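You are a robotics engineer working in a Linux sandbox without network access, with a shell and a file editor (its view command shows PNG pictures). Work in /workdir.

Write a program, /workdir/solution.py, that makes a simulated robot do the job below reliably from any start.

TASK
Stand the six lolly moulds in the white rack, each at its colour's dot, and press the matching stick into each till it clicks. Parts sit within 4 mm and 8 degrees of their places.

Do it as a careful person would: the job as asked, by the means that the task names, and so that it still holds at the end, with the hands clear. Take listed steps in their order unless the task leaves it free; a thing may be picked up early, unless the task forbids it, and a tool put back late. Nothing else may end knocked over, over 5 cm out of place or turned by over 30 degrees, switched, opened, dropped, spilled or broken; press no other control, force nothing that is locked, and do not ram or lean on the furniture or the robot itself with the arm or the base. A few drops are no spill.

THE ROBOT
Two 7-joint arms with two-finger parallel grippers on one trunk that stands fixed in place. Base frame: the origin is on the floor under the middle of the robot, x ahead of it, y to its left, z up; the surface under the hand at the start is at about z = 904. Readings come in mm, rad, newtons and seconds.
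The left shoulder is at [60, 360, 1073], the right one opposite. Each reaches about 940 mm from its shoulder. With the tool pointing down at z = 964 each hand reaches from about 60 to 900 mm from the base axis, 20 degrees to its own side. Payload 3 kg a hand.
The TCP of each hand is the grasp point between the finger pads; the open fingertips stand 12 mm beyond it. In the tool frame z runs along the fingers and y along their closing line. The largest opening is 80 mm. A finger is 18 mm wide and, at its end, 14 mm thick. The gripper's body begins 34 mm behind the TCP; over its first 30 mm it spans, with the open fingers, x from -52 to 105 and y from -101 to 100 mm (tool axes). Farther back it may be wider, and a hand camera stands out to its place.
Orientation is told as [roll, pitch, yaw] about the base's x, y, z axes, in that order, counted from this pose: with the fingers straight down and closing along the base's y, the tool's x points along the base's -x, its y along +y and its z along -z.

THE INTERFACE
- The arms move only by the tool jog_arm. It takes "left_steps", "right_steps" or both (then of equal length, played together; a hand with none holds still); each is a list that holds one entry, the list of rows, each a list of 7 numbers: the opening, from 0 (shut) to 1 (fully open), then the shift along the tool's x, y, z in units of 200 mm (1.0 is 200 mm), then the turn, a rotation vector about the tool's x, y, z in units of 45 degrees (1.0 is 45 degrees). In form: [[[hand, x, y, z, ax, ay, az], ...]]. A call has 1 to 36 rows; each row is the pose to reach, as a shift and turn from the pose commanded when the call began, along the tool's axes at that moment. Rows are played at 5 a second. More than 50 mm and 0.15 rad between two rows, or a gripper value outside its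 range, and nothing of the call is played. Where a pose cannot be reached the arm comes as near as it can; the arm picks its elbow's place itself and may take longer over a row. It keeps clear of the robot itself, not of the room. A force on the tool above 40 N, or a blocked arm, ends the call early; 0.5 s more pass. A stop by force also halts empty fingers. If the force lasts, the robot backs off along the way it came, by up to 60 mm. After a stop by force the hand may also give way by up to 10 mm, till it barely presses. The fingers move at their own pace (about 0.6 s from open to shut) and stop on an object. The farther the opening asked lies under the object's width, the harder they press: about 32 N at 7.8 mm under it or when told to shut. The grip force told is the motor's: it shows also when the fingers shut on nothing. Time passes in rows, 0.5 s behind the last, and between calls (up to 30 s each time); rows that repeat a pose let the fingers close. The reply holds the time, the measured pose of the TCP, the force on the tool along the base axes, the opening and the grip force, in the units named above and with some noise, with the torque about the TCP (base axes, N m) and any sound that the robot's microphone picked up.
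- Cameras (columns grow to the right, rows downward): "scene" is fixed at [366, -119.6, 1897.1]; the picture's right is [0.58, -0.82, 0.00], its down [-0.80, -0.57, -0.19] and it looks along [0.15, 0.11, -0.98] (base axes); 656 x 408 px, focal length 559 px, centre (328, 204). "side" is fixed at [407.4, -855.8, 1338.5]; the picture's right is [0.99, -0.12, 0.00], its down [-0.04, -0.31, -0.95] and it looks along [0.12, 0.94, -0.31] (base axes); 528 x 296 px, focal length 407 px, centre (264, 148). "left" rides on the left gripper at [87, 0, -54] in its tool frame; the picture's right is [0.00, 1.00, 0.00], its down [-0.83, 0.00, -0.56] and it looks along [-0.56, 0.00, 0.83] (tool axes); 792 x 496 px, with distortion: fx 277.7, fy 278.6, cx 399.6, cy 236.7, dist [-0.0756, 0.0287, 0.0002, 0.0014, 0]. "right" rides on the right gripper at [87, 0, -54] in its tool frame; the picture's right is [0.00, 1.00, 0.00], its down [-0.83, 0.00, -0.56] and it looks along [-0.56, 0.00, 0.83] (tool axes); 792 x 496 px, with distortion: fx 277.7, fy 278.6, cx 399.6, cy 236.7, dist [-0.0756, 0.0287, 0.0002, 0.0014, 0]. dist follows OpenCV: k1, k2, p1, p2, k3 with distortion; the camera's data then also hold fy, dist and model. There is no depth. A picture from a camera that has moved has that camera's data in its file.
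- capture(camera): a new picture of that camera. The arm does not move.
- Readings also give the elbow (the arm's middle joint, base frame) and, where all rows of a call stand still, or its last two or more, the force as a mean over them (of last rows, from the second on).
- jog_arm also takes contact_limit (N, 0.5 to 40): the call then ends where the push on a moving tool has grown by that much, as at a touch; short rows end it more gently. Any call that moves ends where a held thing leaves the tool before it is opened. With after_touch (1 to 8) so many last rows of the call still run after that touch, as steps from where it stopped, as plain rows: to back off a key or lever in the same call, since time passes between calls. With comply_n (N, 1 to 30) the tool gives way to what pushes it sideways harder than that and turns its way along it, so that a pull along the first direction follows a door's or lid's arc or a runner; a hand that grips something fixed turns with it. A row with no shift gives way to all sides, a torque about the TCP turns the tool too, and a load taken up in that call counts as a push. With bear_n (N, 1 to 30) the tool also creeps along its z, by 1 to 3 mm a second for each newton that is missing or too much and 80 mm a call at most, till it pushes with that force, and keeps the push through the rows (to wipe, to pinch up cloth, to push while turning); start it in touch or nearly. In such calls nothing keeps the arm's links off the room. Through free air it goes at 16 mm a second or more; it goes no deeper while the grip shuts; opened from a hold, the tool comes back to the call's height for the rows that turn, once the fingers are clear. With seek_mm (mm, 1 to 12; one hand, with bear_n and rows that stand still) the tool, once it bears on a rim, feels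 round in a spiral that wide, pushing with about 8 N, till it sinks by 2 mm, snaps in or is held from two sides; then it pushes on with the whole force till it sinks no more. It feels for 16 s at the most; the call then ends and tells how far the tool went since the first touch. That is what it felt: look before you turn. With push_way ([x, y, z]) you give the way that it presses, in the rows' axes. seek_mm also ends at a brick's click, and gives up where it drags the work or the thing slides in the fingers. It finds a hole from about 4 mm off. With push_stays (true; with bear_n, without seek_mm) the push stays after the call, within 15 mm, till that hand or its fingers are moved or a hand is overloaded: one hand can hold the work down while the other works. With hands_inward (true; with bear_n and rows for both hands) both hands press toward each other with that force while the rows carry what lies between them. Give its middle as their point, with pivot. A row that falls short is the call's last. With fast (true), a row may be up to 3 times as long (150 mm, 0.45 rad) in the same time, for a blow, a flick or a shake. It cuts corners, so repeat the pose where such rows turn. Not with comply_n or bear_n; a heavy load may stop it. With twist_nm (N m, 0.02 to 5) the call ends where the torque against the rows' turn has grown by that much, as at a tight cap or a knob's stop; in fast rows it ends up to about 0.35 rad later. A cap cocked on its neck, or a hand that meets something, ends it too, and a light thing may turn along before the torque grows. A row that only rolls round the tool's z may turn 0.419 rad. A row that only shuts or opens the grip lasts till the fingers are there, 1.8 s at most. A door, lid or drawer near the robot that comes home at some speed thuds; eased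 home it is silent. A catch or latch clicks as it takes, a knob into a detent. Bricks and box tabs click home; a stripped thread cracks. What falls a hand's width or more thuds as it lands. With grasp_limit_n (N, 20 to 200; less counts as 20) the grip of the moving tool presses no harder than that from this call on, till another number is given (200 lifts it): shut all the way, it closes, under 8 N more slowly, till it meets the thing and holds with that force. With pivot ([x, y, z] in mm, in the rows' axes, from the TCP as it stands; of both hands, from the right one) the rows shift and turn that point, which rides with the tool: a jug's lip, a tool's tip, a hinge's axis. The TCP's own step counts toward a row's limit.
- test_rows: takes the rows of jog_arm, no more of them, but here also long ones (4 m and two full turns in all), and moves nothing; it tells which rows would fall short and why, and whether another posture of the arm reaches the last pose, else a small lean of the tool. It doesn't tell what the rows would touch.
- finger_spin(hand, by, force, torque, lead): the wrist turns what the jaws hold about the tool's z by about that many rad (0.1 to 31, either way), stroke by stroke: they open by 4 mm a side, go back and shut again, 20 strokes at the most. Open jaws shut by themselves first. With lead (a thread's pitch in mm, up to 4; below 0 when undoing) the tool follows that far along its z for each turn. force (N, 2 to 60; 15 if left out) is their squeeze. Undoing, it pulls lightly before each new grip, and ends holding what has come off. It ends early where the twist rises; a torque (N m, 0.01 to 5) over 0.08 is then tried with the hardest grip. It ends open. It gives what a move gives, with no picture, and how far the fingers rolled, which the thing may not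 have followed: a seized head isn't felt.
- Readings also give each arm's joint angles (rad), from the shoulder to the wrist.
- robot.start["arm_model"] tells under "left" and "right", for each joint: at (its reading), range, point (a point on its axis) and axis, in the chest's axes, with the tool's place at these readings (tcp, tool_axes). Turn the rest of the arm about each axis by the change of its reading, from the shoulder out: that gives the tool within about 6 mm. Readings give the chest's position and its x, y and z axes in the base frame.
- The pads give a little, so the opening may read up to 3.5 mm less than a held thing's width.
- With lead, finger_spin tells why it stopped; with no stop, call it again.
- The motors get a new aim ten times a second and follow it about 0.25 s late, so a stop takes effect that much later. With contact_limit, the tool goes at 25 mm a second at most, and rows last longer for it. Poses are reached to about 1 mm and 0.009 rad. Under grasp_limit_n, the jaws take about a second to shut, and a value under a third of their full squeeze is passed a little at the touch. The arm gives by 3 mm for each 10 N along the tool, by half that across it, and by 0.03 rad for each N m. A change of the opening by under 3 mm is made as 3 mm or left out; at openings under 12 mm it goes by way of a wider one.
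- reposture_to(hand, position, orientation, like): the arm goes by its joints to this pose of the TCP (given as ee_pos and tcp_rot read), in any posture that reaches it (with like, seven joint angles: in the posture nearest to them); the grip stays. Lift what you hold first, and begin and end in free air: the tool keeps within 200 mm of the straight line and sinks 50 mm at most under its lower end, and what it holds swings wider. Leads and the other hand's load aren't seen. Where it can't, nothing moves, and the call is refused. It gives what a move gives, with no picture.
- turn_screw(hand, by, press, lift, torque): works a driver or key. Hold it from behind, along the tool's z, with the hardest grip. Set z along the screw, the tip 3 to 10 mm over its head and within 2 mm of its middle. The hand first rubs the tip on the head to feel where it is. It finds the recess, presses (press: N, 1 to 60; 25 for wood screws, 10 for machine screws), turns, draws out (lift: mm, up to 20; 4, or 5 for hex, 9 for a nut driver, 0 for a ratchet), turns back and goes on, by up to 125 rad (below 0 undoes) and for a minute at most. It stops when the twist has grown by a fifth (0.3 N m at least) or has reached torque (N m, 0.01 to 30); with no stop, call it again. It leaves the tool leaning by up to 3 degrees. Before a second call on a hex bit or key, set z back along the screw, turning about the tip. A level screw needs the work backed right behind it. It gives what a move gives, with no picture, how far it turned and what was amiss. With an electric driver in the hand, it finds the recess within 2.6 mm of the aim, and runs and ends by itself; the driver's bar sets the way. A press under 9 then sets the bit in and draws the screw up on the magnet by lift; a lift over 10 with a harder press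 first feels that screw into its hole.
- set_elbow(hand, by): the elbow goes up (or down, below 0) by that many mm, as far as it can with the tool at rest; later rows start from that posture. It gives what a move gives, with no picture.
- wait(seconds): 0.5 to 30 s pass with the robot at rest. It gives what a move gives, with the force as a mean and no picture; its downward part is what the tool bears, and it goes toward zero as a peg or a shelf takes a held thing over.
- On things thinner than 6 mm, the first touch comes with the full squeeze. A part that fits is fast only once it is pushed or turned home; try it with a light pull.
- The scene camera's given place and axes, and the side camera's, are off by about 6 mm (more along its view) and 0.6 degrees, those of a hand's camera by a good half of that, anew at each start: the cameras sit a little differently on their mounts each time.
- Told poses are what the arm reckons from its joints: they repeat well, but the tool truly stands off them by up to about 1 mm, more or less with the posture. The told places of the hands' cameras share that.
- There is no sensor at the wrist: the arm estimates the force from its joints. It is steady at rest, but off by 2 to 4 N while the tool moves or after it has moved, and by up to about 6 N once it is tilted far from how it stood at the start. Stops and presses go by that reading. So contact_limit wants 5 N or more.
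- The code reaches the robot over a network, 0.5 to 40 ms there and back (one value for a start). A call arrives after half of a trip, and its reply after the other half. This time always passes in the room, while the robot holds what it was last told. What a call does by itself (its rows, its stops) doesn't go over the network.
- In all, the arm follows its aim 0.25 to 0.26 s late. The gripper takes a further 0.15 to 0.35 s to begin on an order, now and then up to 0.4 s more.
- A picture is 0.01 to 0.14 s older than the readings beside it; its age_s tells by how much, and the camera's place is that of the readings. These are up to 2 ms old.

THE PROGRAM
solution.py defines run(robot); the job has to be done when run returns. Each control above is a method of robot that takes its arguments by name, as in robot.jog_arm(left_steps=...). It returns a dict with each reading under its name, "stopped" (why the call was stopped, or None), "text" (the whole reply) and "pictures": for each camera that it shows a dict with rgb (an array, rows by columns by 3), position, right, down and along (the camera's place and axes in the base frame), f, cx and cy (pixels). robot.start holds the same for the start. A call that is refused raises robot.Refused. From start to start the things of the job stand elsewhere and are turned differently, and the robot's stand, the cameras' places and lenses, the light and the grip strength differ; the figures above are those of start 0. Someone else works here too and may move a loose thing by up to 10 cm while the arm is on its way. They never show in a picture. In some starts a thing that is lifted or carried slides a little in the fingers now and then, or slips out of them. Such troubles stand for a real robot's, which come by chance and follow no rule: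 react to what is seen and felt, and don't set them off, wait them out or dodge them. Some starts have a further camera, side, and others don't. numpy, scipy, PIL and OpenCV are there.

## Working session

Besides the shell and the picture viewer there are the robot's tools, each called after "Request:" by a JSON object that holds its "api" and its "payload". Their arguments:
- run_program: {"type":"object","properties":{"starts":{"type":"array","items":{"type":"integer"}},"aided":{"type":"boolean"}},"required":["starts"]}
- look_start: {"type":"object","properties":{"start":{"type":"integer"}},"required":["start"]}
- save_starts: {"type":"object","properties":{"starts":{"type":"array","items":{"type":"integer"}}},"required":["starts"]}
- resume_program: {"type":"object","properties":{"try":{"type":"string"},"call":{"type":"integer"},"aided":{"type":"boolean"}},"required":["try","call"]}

Start 0 reads:
time: 0.0
left_ee_pos: [454.0, 172.3, 1197.8]
left_tcp_rot: [-0.002, 0.0, 0.002]
left_wrist_force: [0.0, 0.0, 0.0]
left_torque: [0.0, 0.0, 0.0]
left_finger_gap: 80.0
left_finger_force: 0.1
left_joint angles: [0.288, -0.396, 0.131, 2.152, 0.052, 1.382, 0.4]
left_elbow: [13.1, 362.9, 1396.1]
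right_ee_pos: [609.6, -340.8, 1182.7]
right_tcp_rot: [0.0, 0.002, -0.002]
right_wrist_force: [0.0, 0.0, 0.0]
right_torque: [0.0, 0.0, 0.0]
right_finger_gap: 80.0
right_finger_force: 0.1
right_joint angles: [0.04, -0.042, -0.005, 1.829, 0.0, 1.354, 0.037]
right_elbow: [128.8, -358.0, 1392.2]
chest position: [-0.1, -0.0, 1073.0]
chest axes: [[1.0, -0.0002, 0.0], [0.0002, 1.0, 0.0], [0.0, 0.0, 1.0]]
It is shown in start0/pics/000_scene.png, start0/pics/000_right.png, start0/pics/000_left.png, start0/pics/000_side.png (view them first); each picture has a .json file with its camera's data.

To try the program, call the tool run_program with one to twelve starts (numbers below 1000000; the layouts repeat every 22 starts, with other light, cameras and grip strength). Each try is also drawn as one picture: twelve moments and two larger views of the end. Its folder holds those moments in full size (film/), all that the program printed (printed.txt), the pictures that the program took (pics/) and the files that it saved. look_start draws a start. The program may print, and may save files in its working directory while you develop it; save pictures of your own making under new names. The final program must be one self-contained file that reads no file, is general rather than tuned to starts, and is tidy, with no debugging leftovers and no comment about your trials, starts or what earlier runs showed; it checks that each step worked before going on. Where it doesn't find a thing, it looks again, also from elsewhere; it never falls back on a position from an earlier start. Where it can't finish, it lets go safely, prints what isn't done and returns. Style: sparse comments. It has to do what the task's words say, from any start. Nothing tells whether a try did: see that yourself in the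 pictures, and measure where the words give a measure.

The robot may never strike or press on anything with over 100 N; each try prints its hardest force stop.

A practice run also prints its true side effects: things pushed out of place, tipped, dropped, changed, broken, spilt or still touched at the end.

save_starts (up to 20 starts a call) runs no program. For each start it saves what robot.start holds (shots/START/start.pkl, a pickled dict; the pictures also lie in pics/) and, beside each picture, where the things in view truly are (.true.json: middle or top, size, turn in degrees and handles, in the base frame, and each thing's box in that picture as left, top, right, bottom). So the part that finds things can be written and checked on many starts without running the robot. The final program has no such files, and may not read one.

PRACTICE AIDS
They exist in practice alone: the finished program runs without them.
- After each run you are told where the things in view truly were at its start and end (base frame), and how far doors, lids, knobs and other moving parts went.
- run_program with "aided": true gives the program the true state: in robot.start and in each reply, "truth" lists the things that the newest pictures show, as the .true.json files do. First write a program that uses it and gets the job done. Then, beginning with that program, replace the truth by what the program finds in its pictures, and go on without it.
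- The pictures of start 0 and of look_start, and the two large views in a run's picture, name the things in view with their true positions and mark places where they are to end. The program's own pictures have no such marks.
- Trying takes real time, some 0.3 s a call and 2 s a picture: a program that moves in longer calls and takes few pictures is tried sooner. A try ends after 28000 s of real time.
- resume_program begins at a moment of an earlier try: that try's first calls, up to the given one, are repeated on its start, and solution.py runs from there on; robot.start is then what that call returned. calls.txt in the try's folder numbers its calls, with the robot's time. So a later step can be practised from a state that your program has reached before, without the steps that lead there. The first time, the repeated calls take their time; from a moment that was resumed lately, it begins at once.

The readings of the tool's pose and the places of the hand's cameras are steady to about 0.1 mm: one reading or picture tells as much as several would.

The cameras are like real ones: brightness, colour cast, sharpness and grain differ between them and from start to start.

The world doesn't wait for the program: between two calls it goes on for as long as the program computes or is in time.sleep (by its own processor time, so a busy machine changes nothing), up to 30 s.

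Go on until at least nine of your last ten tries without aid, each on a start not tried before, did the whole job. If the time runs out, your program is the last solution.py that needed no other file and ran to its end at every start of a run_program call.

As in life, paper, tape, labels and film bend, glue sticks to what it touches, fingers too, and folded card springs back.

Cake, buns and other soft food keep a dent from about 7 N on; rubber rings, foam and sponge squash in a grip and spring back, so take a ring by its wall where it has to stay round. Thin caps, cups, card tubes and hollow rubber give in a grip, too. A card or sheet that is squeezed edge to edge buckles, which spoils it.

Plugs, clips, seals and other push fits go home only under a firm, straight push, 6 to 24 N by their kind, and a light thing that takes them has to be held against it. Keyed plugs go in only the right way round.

```bash
cd /workdir; ls -laR . | head -50; cat start0/pics/*.json; nproc; free -g; python3 -c "import cv2, scipy, numpy; print(cv2.__version__, scipy.__version__, numpy.__version__)"
```

```text
.:
total 16
drwxr-xr-x  4 agent agent 4096 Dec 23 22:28 .
drwxr-xr-x 22 root  root  4096 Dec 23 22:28 ..
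drwxr-xr-x  2 agent agent 4096 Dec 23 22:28 pics
drwxr-xr-x  3 agent agent 4096 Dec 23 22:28 start0

./pics:
total 8
drwxr-xr-x 2 agent agent 4096 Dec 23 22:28 .
drwxr-xr-x 4 agent agent 4096 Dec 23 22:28 ..

./start0:
total 12
drwxr-xr-x 3 agent agent 4096 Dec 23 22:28 .
drwxr-xr-x 4 agent agent 4096 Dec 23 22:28 ..
drwxr-xr-x 2 agent agent 4096 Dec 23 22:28 pics

./start0/pics:
total 1728
drwxr-xr-x 2 agent agent   4096 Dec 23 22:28 .
drwxr-xr-x 3 agent agent   4096 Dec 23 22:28 ..
-rw-r--r-- 1 agent agent    270 Jan  1  1970 000_left.json
-rw-r--r-- 1 agent agent 535134 Jan  1  1970 000_left.png
-rw-r--r-- 1 agent agent    271 Jan  1  1970 000_right.json
-rw-r--r-- 1 agent agent 521010 Jan  1  1970 000_right.png
-rw-r--r-- 1 agent agent    195 Jan  1  1970 000_scene.json
-rw-r--r-- 1 agent agent 432038 Jan  1  1970 000_scene.png
-rw-r--r-- 1 agent agent    195 Jan  1  1970 000_side.json
-rw-r--r-- 1 agent agent 248363 Jan  1  1970 000_side.png
{"position": [367.3, 172.5, 1251.9], "right": [-0.0002, 1.0, 0.0008], "down": [0.8278, -0.0002, 0.561], "along": [0.561, 0.0008, -0.8278], "f": 277.7, "cx": 399.6, "cy": 236.7, "fy": 278.6, "dist": [-0.0756, 0.0287, 0.0002, 0.0014, 0], "model": "radial", "age_s": 0.128}{"position": [523.1, -340.9, 1237.0], "right": [0.0026, 1.0, 0.0016], "down": [0.8284, -0.0032, 0.56], "along": [0.5601, -0.0001, -0.8284], "f": 277.7, "cx": 399.6, "cy": 236.7, "fy": 278.6, "dist": [-0.0756, 0.0287, 0.0002, 0.0014, 0], "model": "radial", "age_s": 0.106}{"position": [366.0, -119.6, 1897.1], "right": [0.579, -0.8153, 0.0], "down": [-0.8012, -0.569, -0.1854], "along": [0.1512, 0.1073, -0.9827], "f": 559.1, "cx": 328.0, "cy": 204.0, "age_s": 0.107}{"position": [407.4, -855.8, 1338.5], "right": [0.9925, -0.122, 0.0], "down": [-0.0376, -0.3061, -0.9513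], "along": [0.116, 0.9442, -0.3084], "f": 406.6, "cx": 264.0, "cy": 148.0, "age_s": 0.112}2
               total        used        free      shared  buff/cache   available
Mem:               3           0           3           0           0           3
Swap:              0           0           0
4.12.0 1.16.1 2.3.5
```

View /workdir/start0/pics/000_scene.png

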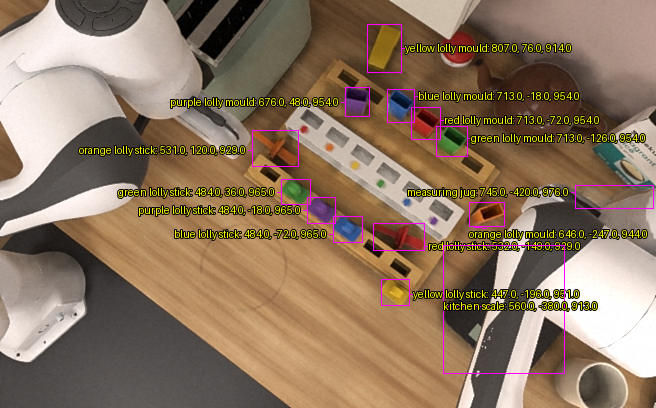

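View /workdir/start0/pics/000_right.png

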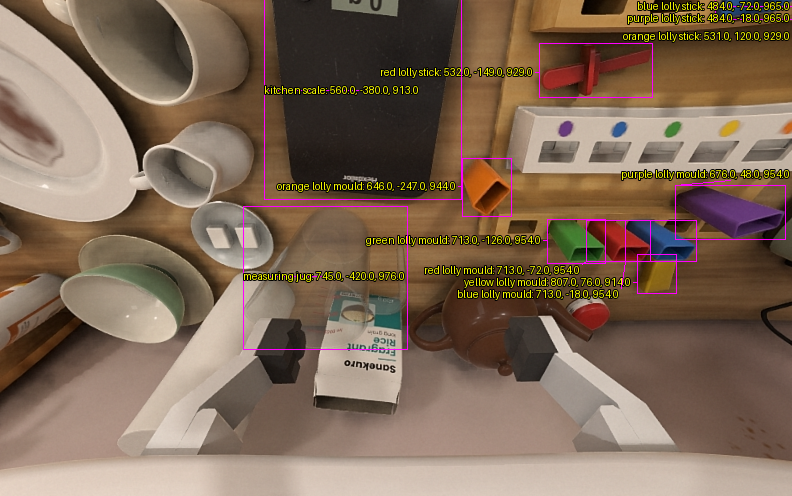

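View /workdir/start0/pics/000_left.png

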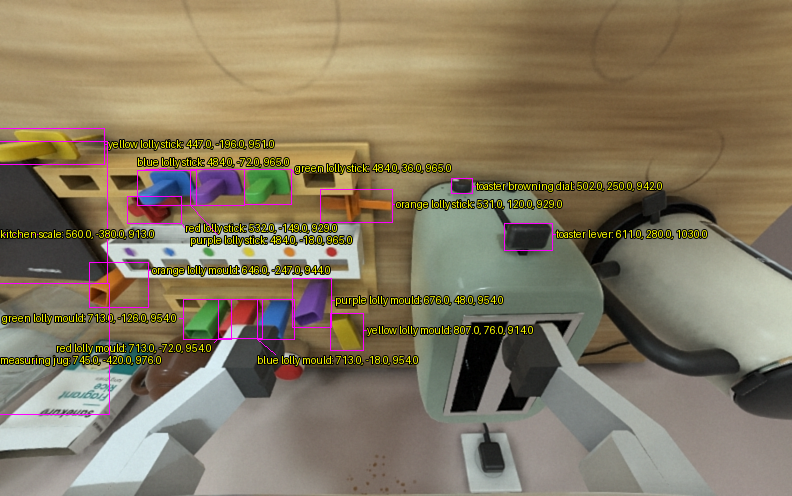

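View /workdir/start0/pics/000_side.png

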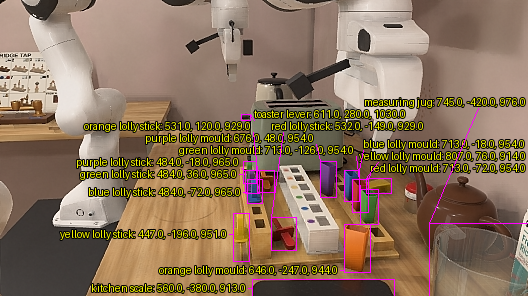

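Request:
{"api": "save_starts", "payload": {"starts": [0,1,2,3,4,5,6,7,8,9,10,11,12,13,14,15,16,17,18,19]}}

```text
shots/0: start.pkl, pics/000_scene.true.json, pics/000_right.true.json, pics/000_left.true.json, pics/000_side.true.json
shots/1: start.pkl, pics/000_scene.true.json, pics/000_right.true.json, pics/000_left.true.json, pics/000_side.true.json
shots/2: start.pkl, pics/000_scene.true.json, pics/000_right.true.json, pics/000_left.true.json, pics/000_side.true.json
shots/3: start.pkl, pics/000_scene.true.json, pics/000_right.true.json, pics/000_left.true.json, pics/000_side.true.json
shots/4: start.pkl, pics/000_scene.true.json, pics/000_right.true.json, pics/000_left.true.json, pics/000_side.true.json
shots/5: start.pkl, pics/000_scene.true.json, pics/000_right.true.json, pics/000_left.true.json, pics/000_side.true.json
shots/6: start.pkl, pics/000_scene.true.json, pics/000_right.true.json, pics/000_left.true.json, pics/000_side.true.json
shots/7: start.pkl, pics/000_scene.true.json, pics/000_right.true.json, pics/000_left.true.json, pics/000_side.true.json
shots/8: start.pkl, pics/000_scene.true.json, pics/000_right.true.json, pics/000_left.true.json, pics/000_side.true.json
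shots/9: start.pkl, pics/000_scene.true.json, pics/000_right.true.json, pics/000_left.true.json, pics/000_side.true.json
shots/10: start.pkl, pics/000_scene.true.json, pics/000_right.true.json, pics/000_left.true.json, pics/000_side.true.json
shots/11: start.pkl, pics/000_scene.true.json, pics/000_right.true.json, pics/000_left.true.json, pics/000_side.true.json
shots/12: start.pkl, pics/000_scene.true.json, pics/000_right.true.json, pics/000_left.true.json, pics/000_side.true.json
shots/13: start.pkl, pics/000_scene.true.json, pics/000_right.true.json, pics/000_left.true.json, pics/000_side.true.json
shots/14: start.pkl, pics/000_scene.true.json, pics/000_right.true.json, pics/000_left.true.json, pics/000_side.true.json
shots/15: start.pkl, pics/000_scene.true.json, pics/000_right.true.json, pics/000_left.true.json, pics/000_side.true.json
shots/16: start.pkl, pics/000_scene.true.json, pics/000_right.true.json, pics/000_left.true.json, pics/000_side.true.json
shots/17: start.pkl, pics/000_scene.true.json, pics/000_right.true.json, pics/000_left.true.json, pics/000_side.true.json
shots/18: start.pkl, pics/000_scene.true.json, pics/000_right.true.json, pics/000_left.true.json, pics/000_side.true.json
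shots/19: start.pkl, pics/000_scene.true.json, pics/000_right.true.json, pics/000_left.true.json, pics/000_side.true.json
```

Request:
{"api": "save_starts", "payload": {"starts": [20,21,22,23,24,25]}}

```text
shots/20: start.pkl, pics/000_scene.true.json, pics/000_right.true.json, pics/000_left.true.json, pics/000_side.true.json
shots/21: start.pkl, pics/000_scene.true.json, pics/000_right.true.json, pics/000_left.true.json, pics/000_side.true.json
shots/22: start.pkl, pics/000_scene.true.json, pics/000_right.true.json, pics/000_left.true.json, pics/000_side.true.json
shots/23: start.pkl, pics/000_scene.true.json, pics/000_right.true.json, pics/000_left.true.json, pics/000_side.true.json
shots/24: start.pkl, pics/000_scene.true.json, pics/000_right.true.json, pics/000_left.true.json, pics/000_side.true.json
shots/25: start.pkl, pics/000_scene.true.json, pics/000_right.true.json, pics/000_left.true.json, pics/000_side.true.json
```

```bash
cd /workdir; ls shots/0 shots/0/pics; cat shots/0/pics/000_scene.true.json; python3 -c "
import pickle
d=pickle.load(open('shots/0/start.pkl','rb'))
for k,v in d.items():
    if k=='pictures':
        for c,p in v.items(): print(c,{a:(b if a!='rgb' else b.shape) for a,b in p.items()})
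    else: print(k,v)
"
```

```text
shots/0:
pics
start.pkl

shots/0/pics:
000_left.json
000_left.png
000_left.true.json
000_right.json
000_right.png
000_right.true.json
000_scene.json
000_scene.png
000_scene.true.json
000_side.json
000_side.png
000_side.true.json
{"time_s": 0.0, "things": [{"name": "red lolly mould", "centre": [713.0, -72.0, 954.0], "size": [39.0, 23.0, 80.0], "yaw": -90.0, "tilt": 0, "foot_top_z": [914.0, 994.0], "box": [411, 107, 440, 139]}, {"name": "orange lolly mould", "centre": [646.0, -247.0, 944.0], "size": [39.0, 23.0, 80.0], "yaw": 146.0, "tilt": 0, "foot_top_z": [904.0, 984.0], "box": [469, 202, 504, 226]}, {"name": "yellow lolly mould", "centre": [807.0, 76.0, 914.0], "size": [39.0, 23.0, 80.0], "yaw": 103.0, "tilt": 88, "foot_top_z": [901.0, 927.0], "box": [367, 24, 401, 72]}, {"name": "green lolly mould", "centre": [713.0, -126.0, 954.0], "size": [39.0, 23.0, 80.0], "yaw": -90.0, "tilt": 0, "foot_top_z": [914.0, 994.0], "box": [436, 126, 467, 156]}, {"name": "blue lolly mould", "centre": [713.0, -18.0, 954.0], "size": [39.0, 23.0, 80.0], "yaw": -90.0, "tilt": 0, "foot_top_z": [914.0, 994.0], "box": [387, 89, 414, 122]}, {"name": "purple lolly mould", "centre": [676.0, 48.0, 954.0], "size": [39.0, 23.0, 80.0], "yaw": -66.0, "tilt": 0, "foot_top_z": [914.0, 994.0], "box": [345, 87, 369, 116]}, {"name": "red lolly stick", "centre": [532.0, -149.0, 929.0], "size": [44.0, 28.0, 94.0], "yaw": 15.0, "tilt": 102, "foot_top_z": [906.0, 952.0], "box": [373, 223, 424, 250]}, {"name": "orange lolly stick", "centre": [531.0, 120.0, 929.0], "size": [44.0, 28.0, 94.0], "yaw": 1.0, "tilt": 102, "foot_top_z": [906.0, 952.0], "box": [252, 130, 298, 166]}, {"name": "yellow lolly stick", "centre": [447.0, -196.0, 951.0], "size": [44.0, 28.0, 94.0], "yaw": -90.0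, "tilt": 1, "foot_top_z": [904.0, 998.0], "box": [381, 279, 409, 305]}, {"name": "green lolly stick", "centre": [484.0, 36.0, 965.0], "size": [44.0, 28.0, 94.0], "yaw": -90.0, "tilt": 0, "foot_top_z": [918.0, 1012.0], "box": [281, 179, 310, 204]}, {"name": "blue lolly stick", "centre": [484.0, -72.0, 965.0], "size": [44.0, 28.0, 94.0], "yaw": -90.0, "tilt": 0, "foot_top_z": [918.0, 1012.0], "box": [333, 216, 362, 242]}, {"name": "purple lolly stick", "centre": [484.0, -18.0, 965.0], "size": [44.0, 28.0, 94.0], "yaw": -90.0, "tilt": 0, "foot_top_z": [918.0, 1012.0], "box": [307, 197, 335, 223]}, {"name": "toaster lever", "centre": [611.0, 280.0, 1030.0], "handles": [[492.0, 280.0, 1067.0]], "moves": "slides", "axis": [0.0, 0.0, -1.0], "now": -0.0, "shut_open": [0.0, 76.0]}, {"name": "measuring jug", "centre": [745.0, -420.0, 976.0], "size": [173.0, 120.0, 145.0], "yaw": 90.0, "tilt": 0, "foot_top_z": [904.0, 1049.0], "handles": [[745.0, -340.0, 984.0]], "box": [575, 185, 653, 208]}, {"name": "toaster browning dial", "centre": [502.0, 250.0, 942.0], "handles": [[501.0, 250.0, 942.0]], "moves": "turns", "axis": [1.0, 0.0, 0.0], "pivot": [508.0, 250.0, 942.0], "now": 100.0, "shut_open": [0.0, 250.0]}, {"name": "kitchen scale", "centre": [560.0, -380.0, 913.0], "size": [170.0, 220.0, 18.0], "yaw": -96.0, "tilt": 0, "foot_top_z": [904.0, 922.0], "box": [443, 245, 564, 373]}]}stopped None
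text time: 0.0
left_ee_pos: [454.0, 172.3, 1197.8]
left_tcp_rot: [-0.002, 0.0, 0.002]
left_wrist_force: [0.0, 0.0, 0.0]
left_torque: [0.0, 0.0, 0.0]
left_finger_gap: 80.0
left_finger_force: 0.1
left_joint angles: [0.288, -0.396, 0.131, 2.152, 0.052, 1.382, 0.4]
left_elbow: [13.1, 362.9, 1396.1]
right_ee_pos: [609.6, -340.8, 1182.7]
right_tcp_rot: [0.0, 0.002, -0.002]
right_wrist_force: [0.0, 0.0, 0.0]
right_torque: [0.0, 0.0, 0.0]
right_finger_gap: 80.0
right_finger_force: 0.1
right_joint angles: [0.04, -0.042, -0.005, 1.829, 0.0, 1.354, 0.037]
right_elbow: [128.8, -358.0, 1392.2]
chest position: [-0.1, -0.0, 1073.0]
chest axes: [[1.0, -0.0002, 0.0], [0.0002, 1.0, 0.0], [0.0, 0.0, 1.0]]
time 0.0
left_ee_pos [454.0, 172.3, 1197.8]
left_tcp_rot [-0.002, 0.0, 0.002]
left_wrist_force [0.0, 0.0, 0.0]
left_torque [0.0, 0.0, 0.0]
left_finger_gap 80.0
left_finger_force 0.1
left_joint angles [0.288, -0.396, 0.131, 2.152, 0.052, 1.382, 0.4]
left_elbow [13.1, 362.9, 1396.1]
right_ee_pos [609.6, -340.8, 1182.7]
right_tcp_rot [0.0, 0.002, -0.002]
right_wrist_force [0.0, 0.0, 0.0]
right_torque [0.0, 0.0, 0.0]
right_finger_gap 80.0
right_finger_force 0.1
right_joint angles [0.04, -0.042, -0.005, 1.829, 0.0, 1.354, 0.037]
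right_elbow [128.8, -358.0, 1392.2]
chest position [-0.1, -0.0, 1073.0]
chest axes [[1.0, -0.0002, 0.0], [0.0002, 1.0, 0.0], [0.0, 0.0, 1.0]]
scene {'position': array([ 366. , -119.6, 1897.1]), 'right': array([ 0.579 , -0.8153,  0.    ]), 'down': array([-0.8012, -0.569 , -0.1854]), 'along': array([ 0.1512,  0.1073, -0.9827]), 'f': 559.1, 'cx': 328.0, 'cy': 204.0, 'age_s': 0.107, 'rgb': (408, 656, 3)}
right {'position': array([ 523.1, -340.9, 1237. ]), 'right': array([0.0026, 1.    , 0.0016]), 'down': array([ 0.8284, -0.0032,  0.56  ]), 'along': array([ 5.601e-01, -1.000e-04, -8.284e-01]), 'f': 277.7, 'cx': 399.6, 'cy': 236.7, 'fy': 278.6, 'dist': array([-0.0756,  0.0287,  0.0002,  0.0014,  0.    ]), 'model': 'radial', 'age_s': 0.106, 'rgb': (496, 792, 3)}
left {'position': array([ 367.3,  172.5, 1251.9]), 'right': array([-2.e-04,  1.e+00,  8.e-04]), 'down': array([ 8.278e-01, -2.000e-04,  5.610e-01]), 'along': array([ 5.610e-01,  8.000e-04, -8.278e-01]), 'f': 277.7, 'cx': 399.6, 'cy': 236.7, 'fy': 278.6, 'dist': array([-0.0756,  0.0287,  0.0002,  0.0014,  0.    ]), 'model': 'radial', 'age_s': 0.128, 'rgb': (496, 792, 3)}
side {'position': array([ 407.4, -855.8, 1338.5]), 'right': array([ 0.9925, -0.122 ,  0.    ]), 'down': array([-0.0376, -0.3061, -0.9513]), 'along': array([ 0.116 ,  0.9442, -0.3084]), 'f': 406.6, 'cx': 264.0, 'cy': 148.0, 'age_s': 0.112, 'rgb': (296, 528, 3)}
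arm_model {'left': {'at': [0.28763, -0.39532, 0.1302, 2.15217, 0.05201, 1.38178, 0.39933], 'range': [[-2.86234, 2.86234], [-1.72788, 1.72788], [-2.86234, 2.86234], [0.10472, 3.03687], [-2.86234, 2.86234], [-0.57596, 3.12414], [-3.64774, 2.07694]], 'point': [[60.0, 360.0, 0.0], [60.0, 360.0, 0.0], [-56.7, 394.5, 291.6], [12.6, 362.8, 323.1], [372.9, 206.7, 332.0], [372.9, 206.7, 332.0], [454.0, 172.5, 225.0]], 'axis': [[0.0, 0.0, -1.0], [0.2836, 0.9589, 0.0], [0.3693, -0.1092, -0.9229], [0.3961, 0.9168, 0.05], [-0.9054, 0.381, 0.1876], [0.3877, 0.9218, -0.001], [0.0002, 0.001, 1.0]], 'slides': [False, False, False, False, False, False, False], 'tcp': [454.0, 172.4, 125.0], 'tool_axes': [[-1.0, -0.0013, 0.0002], [-0.0013, 1.0, -0.001], [-0.0002, -0.001, -1.0]]}, 'right': {'at': [0.04032, -0.04102, -0.00524, 1.82928, 0.00017, 1.35438, 0.03613], 'range': [[-2.86234, 2.86234], [-1.72788, 1.72788], [-2.86234, 2.86234], [0.10472, 3.03687], [-2.86234, 2.86234], [-0.57596, 3.12414], [-3.64774, 2.07694]], 'point': [[60.0, -360.0, 0.0], [60.0, -360.0, 0.0], [47.0, -360.5, 315.7], [129.4, -357.6, 319.1], [521.9, -343.9, 316.8], [521.9, -343.9, 316.8], [609.8, -340.8, 209.7]], 'axis': [[0.0, 0.0, 1.0], [-0.0403, 0.9992, 0.0], [-0.041, -0.0017, 0.9992], [-0.035, 0.9994, 0.0002], [0.9759, 0.0342, -0.2157], [-0.035, 0.9994, 0.0004], [-0.0011, 0.0003, -1.0]], 'slides': [False, False, False, False, False, False, False], 'tcp': [609.7, -340.7, 109.7], 'tool_axes': [[-1.0, 0.0012, 0.0011], [0.0012, 1.0, 0.0003], [-0.0011, 0.0003, -1.0]]}}
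```

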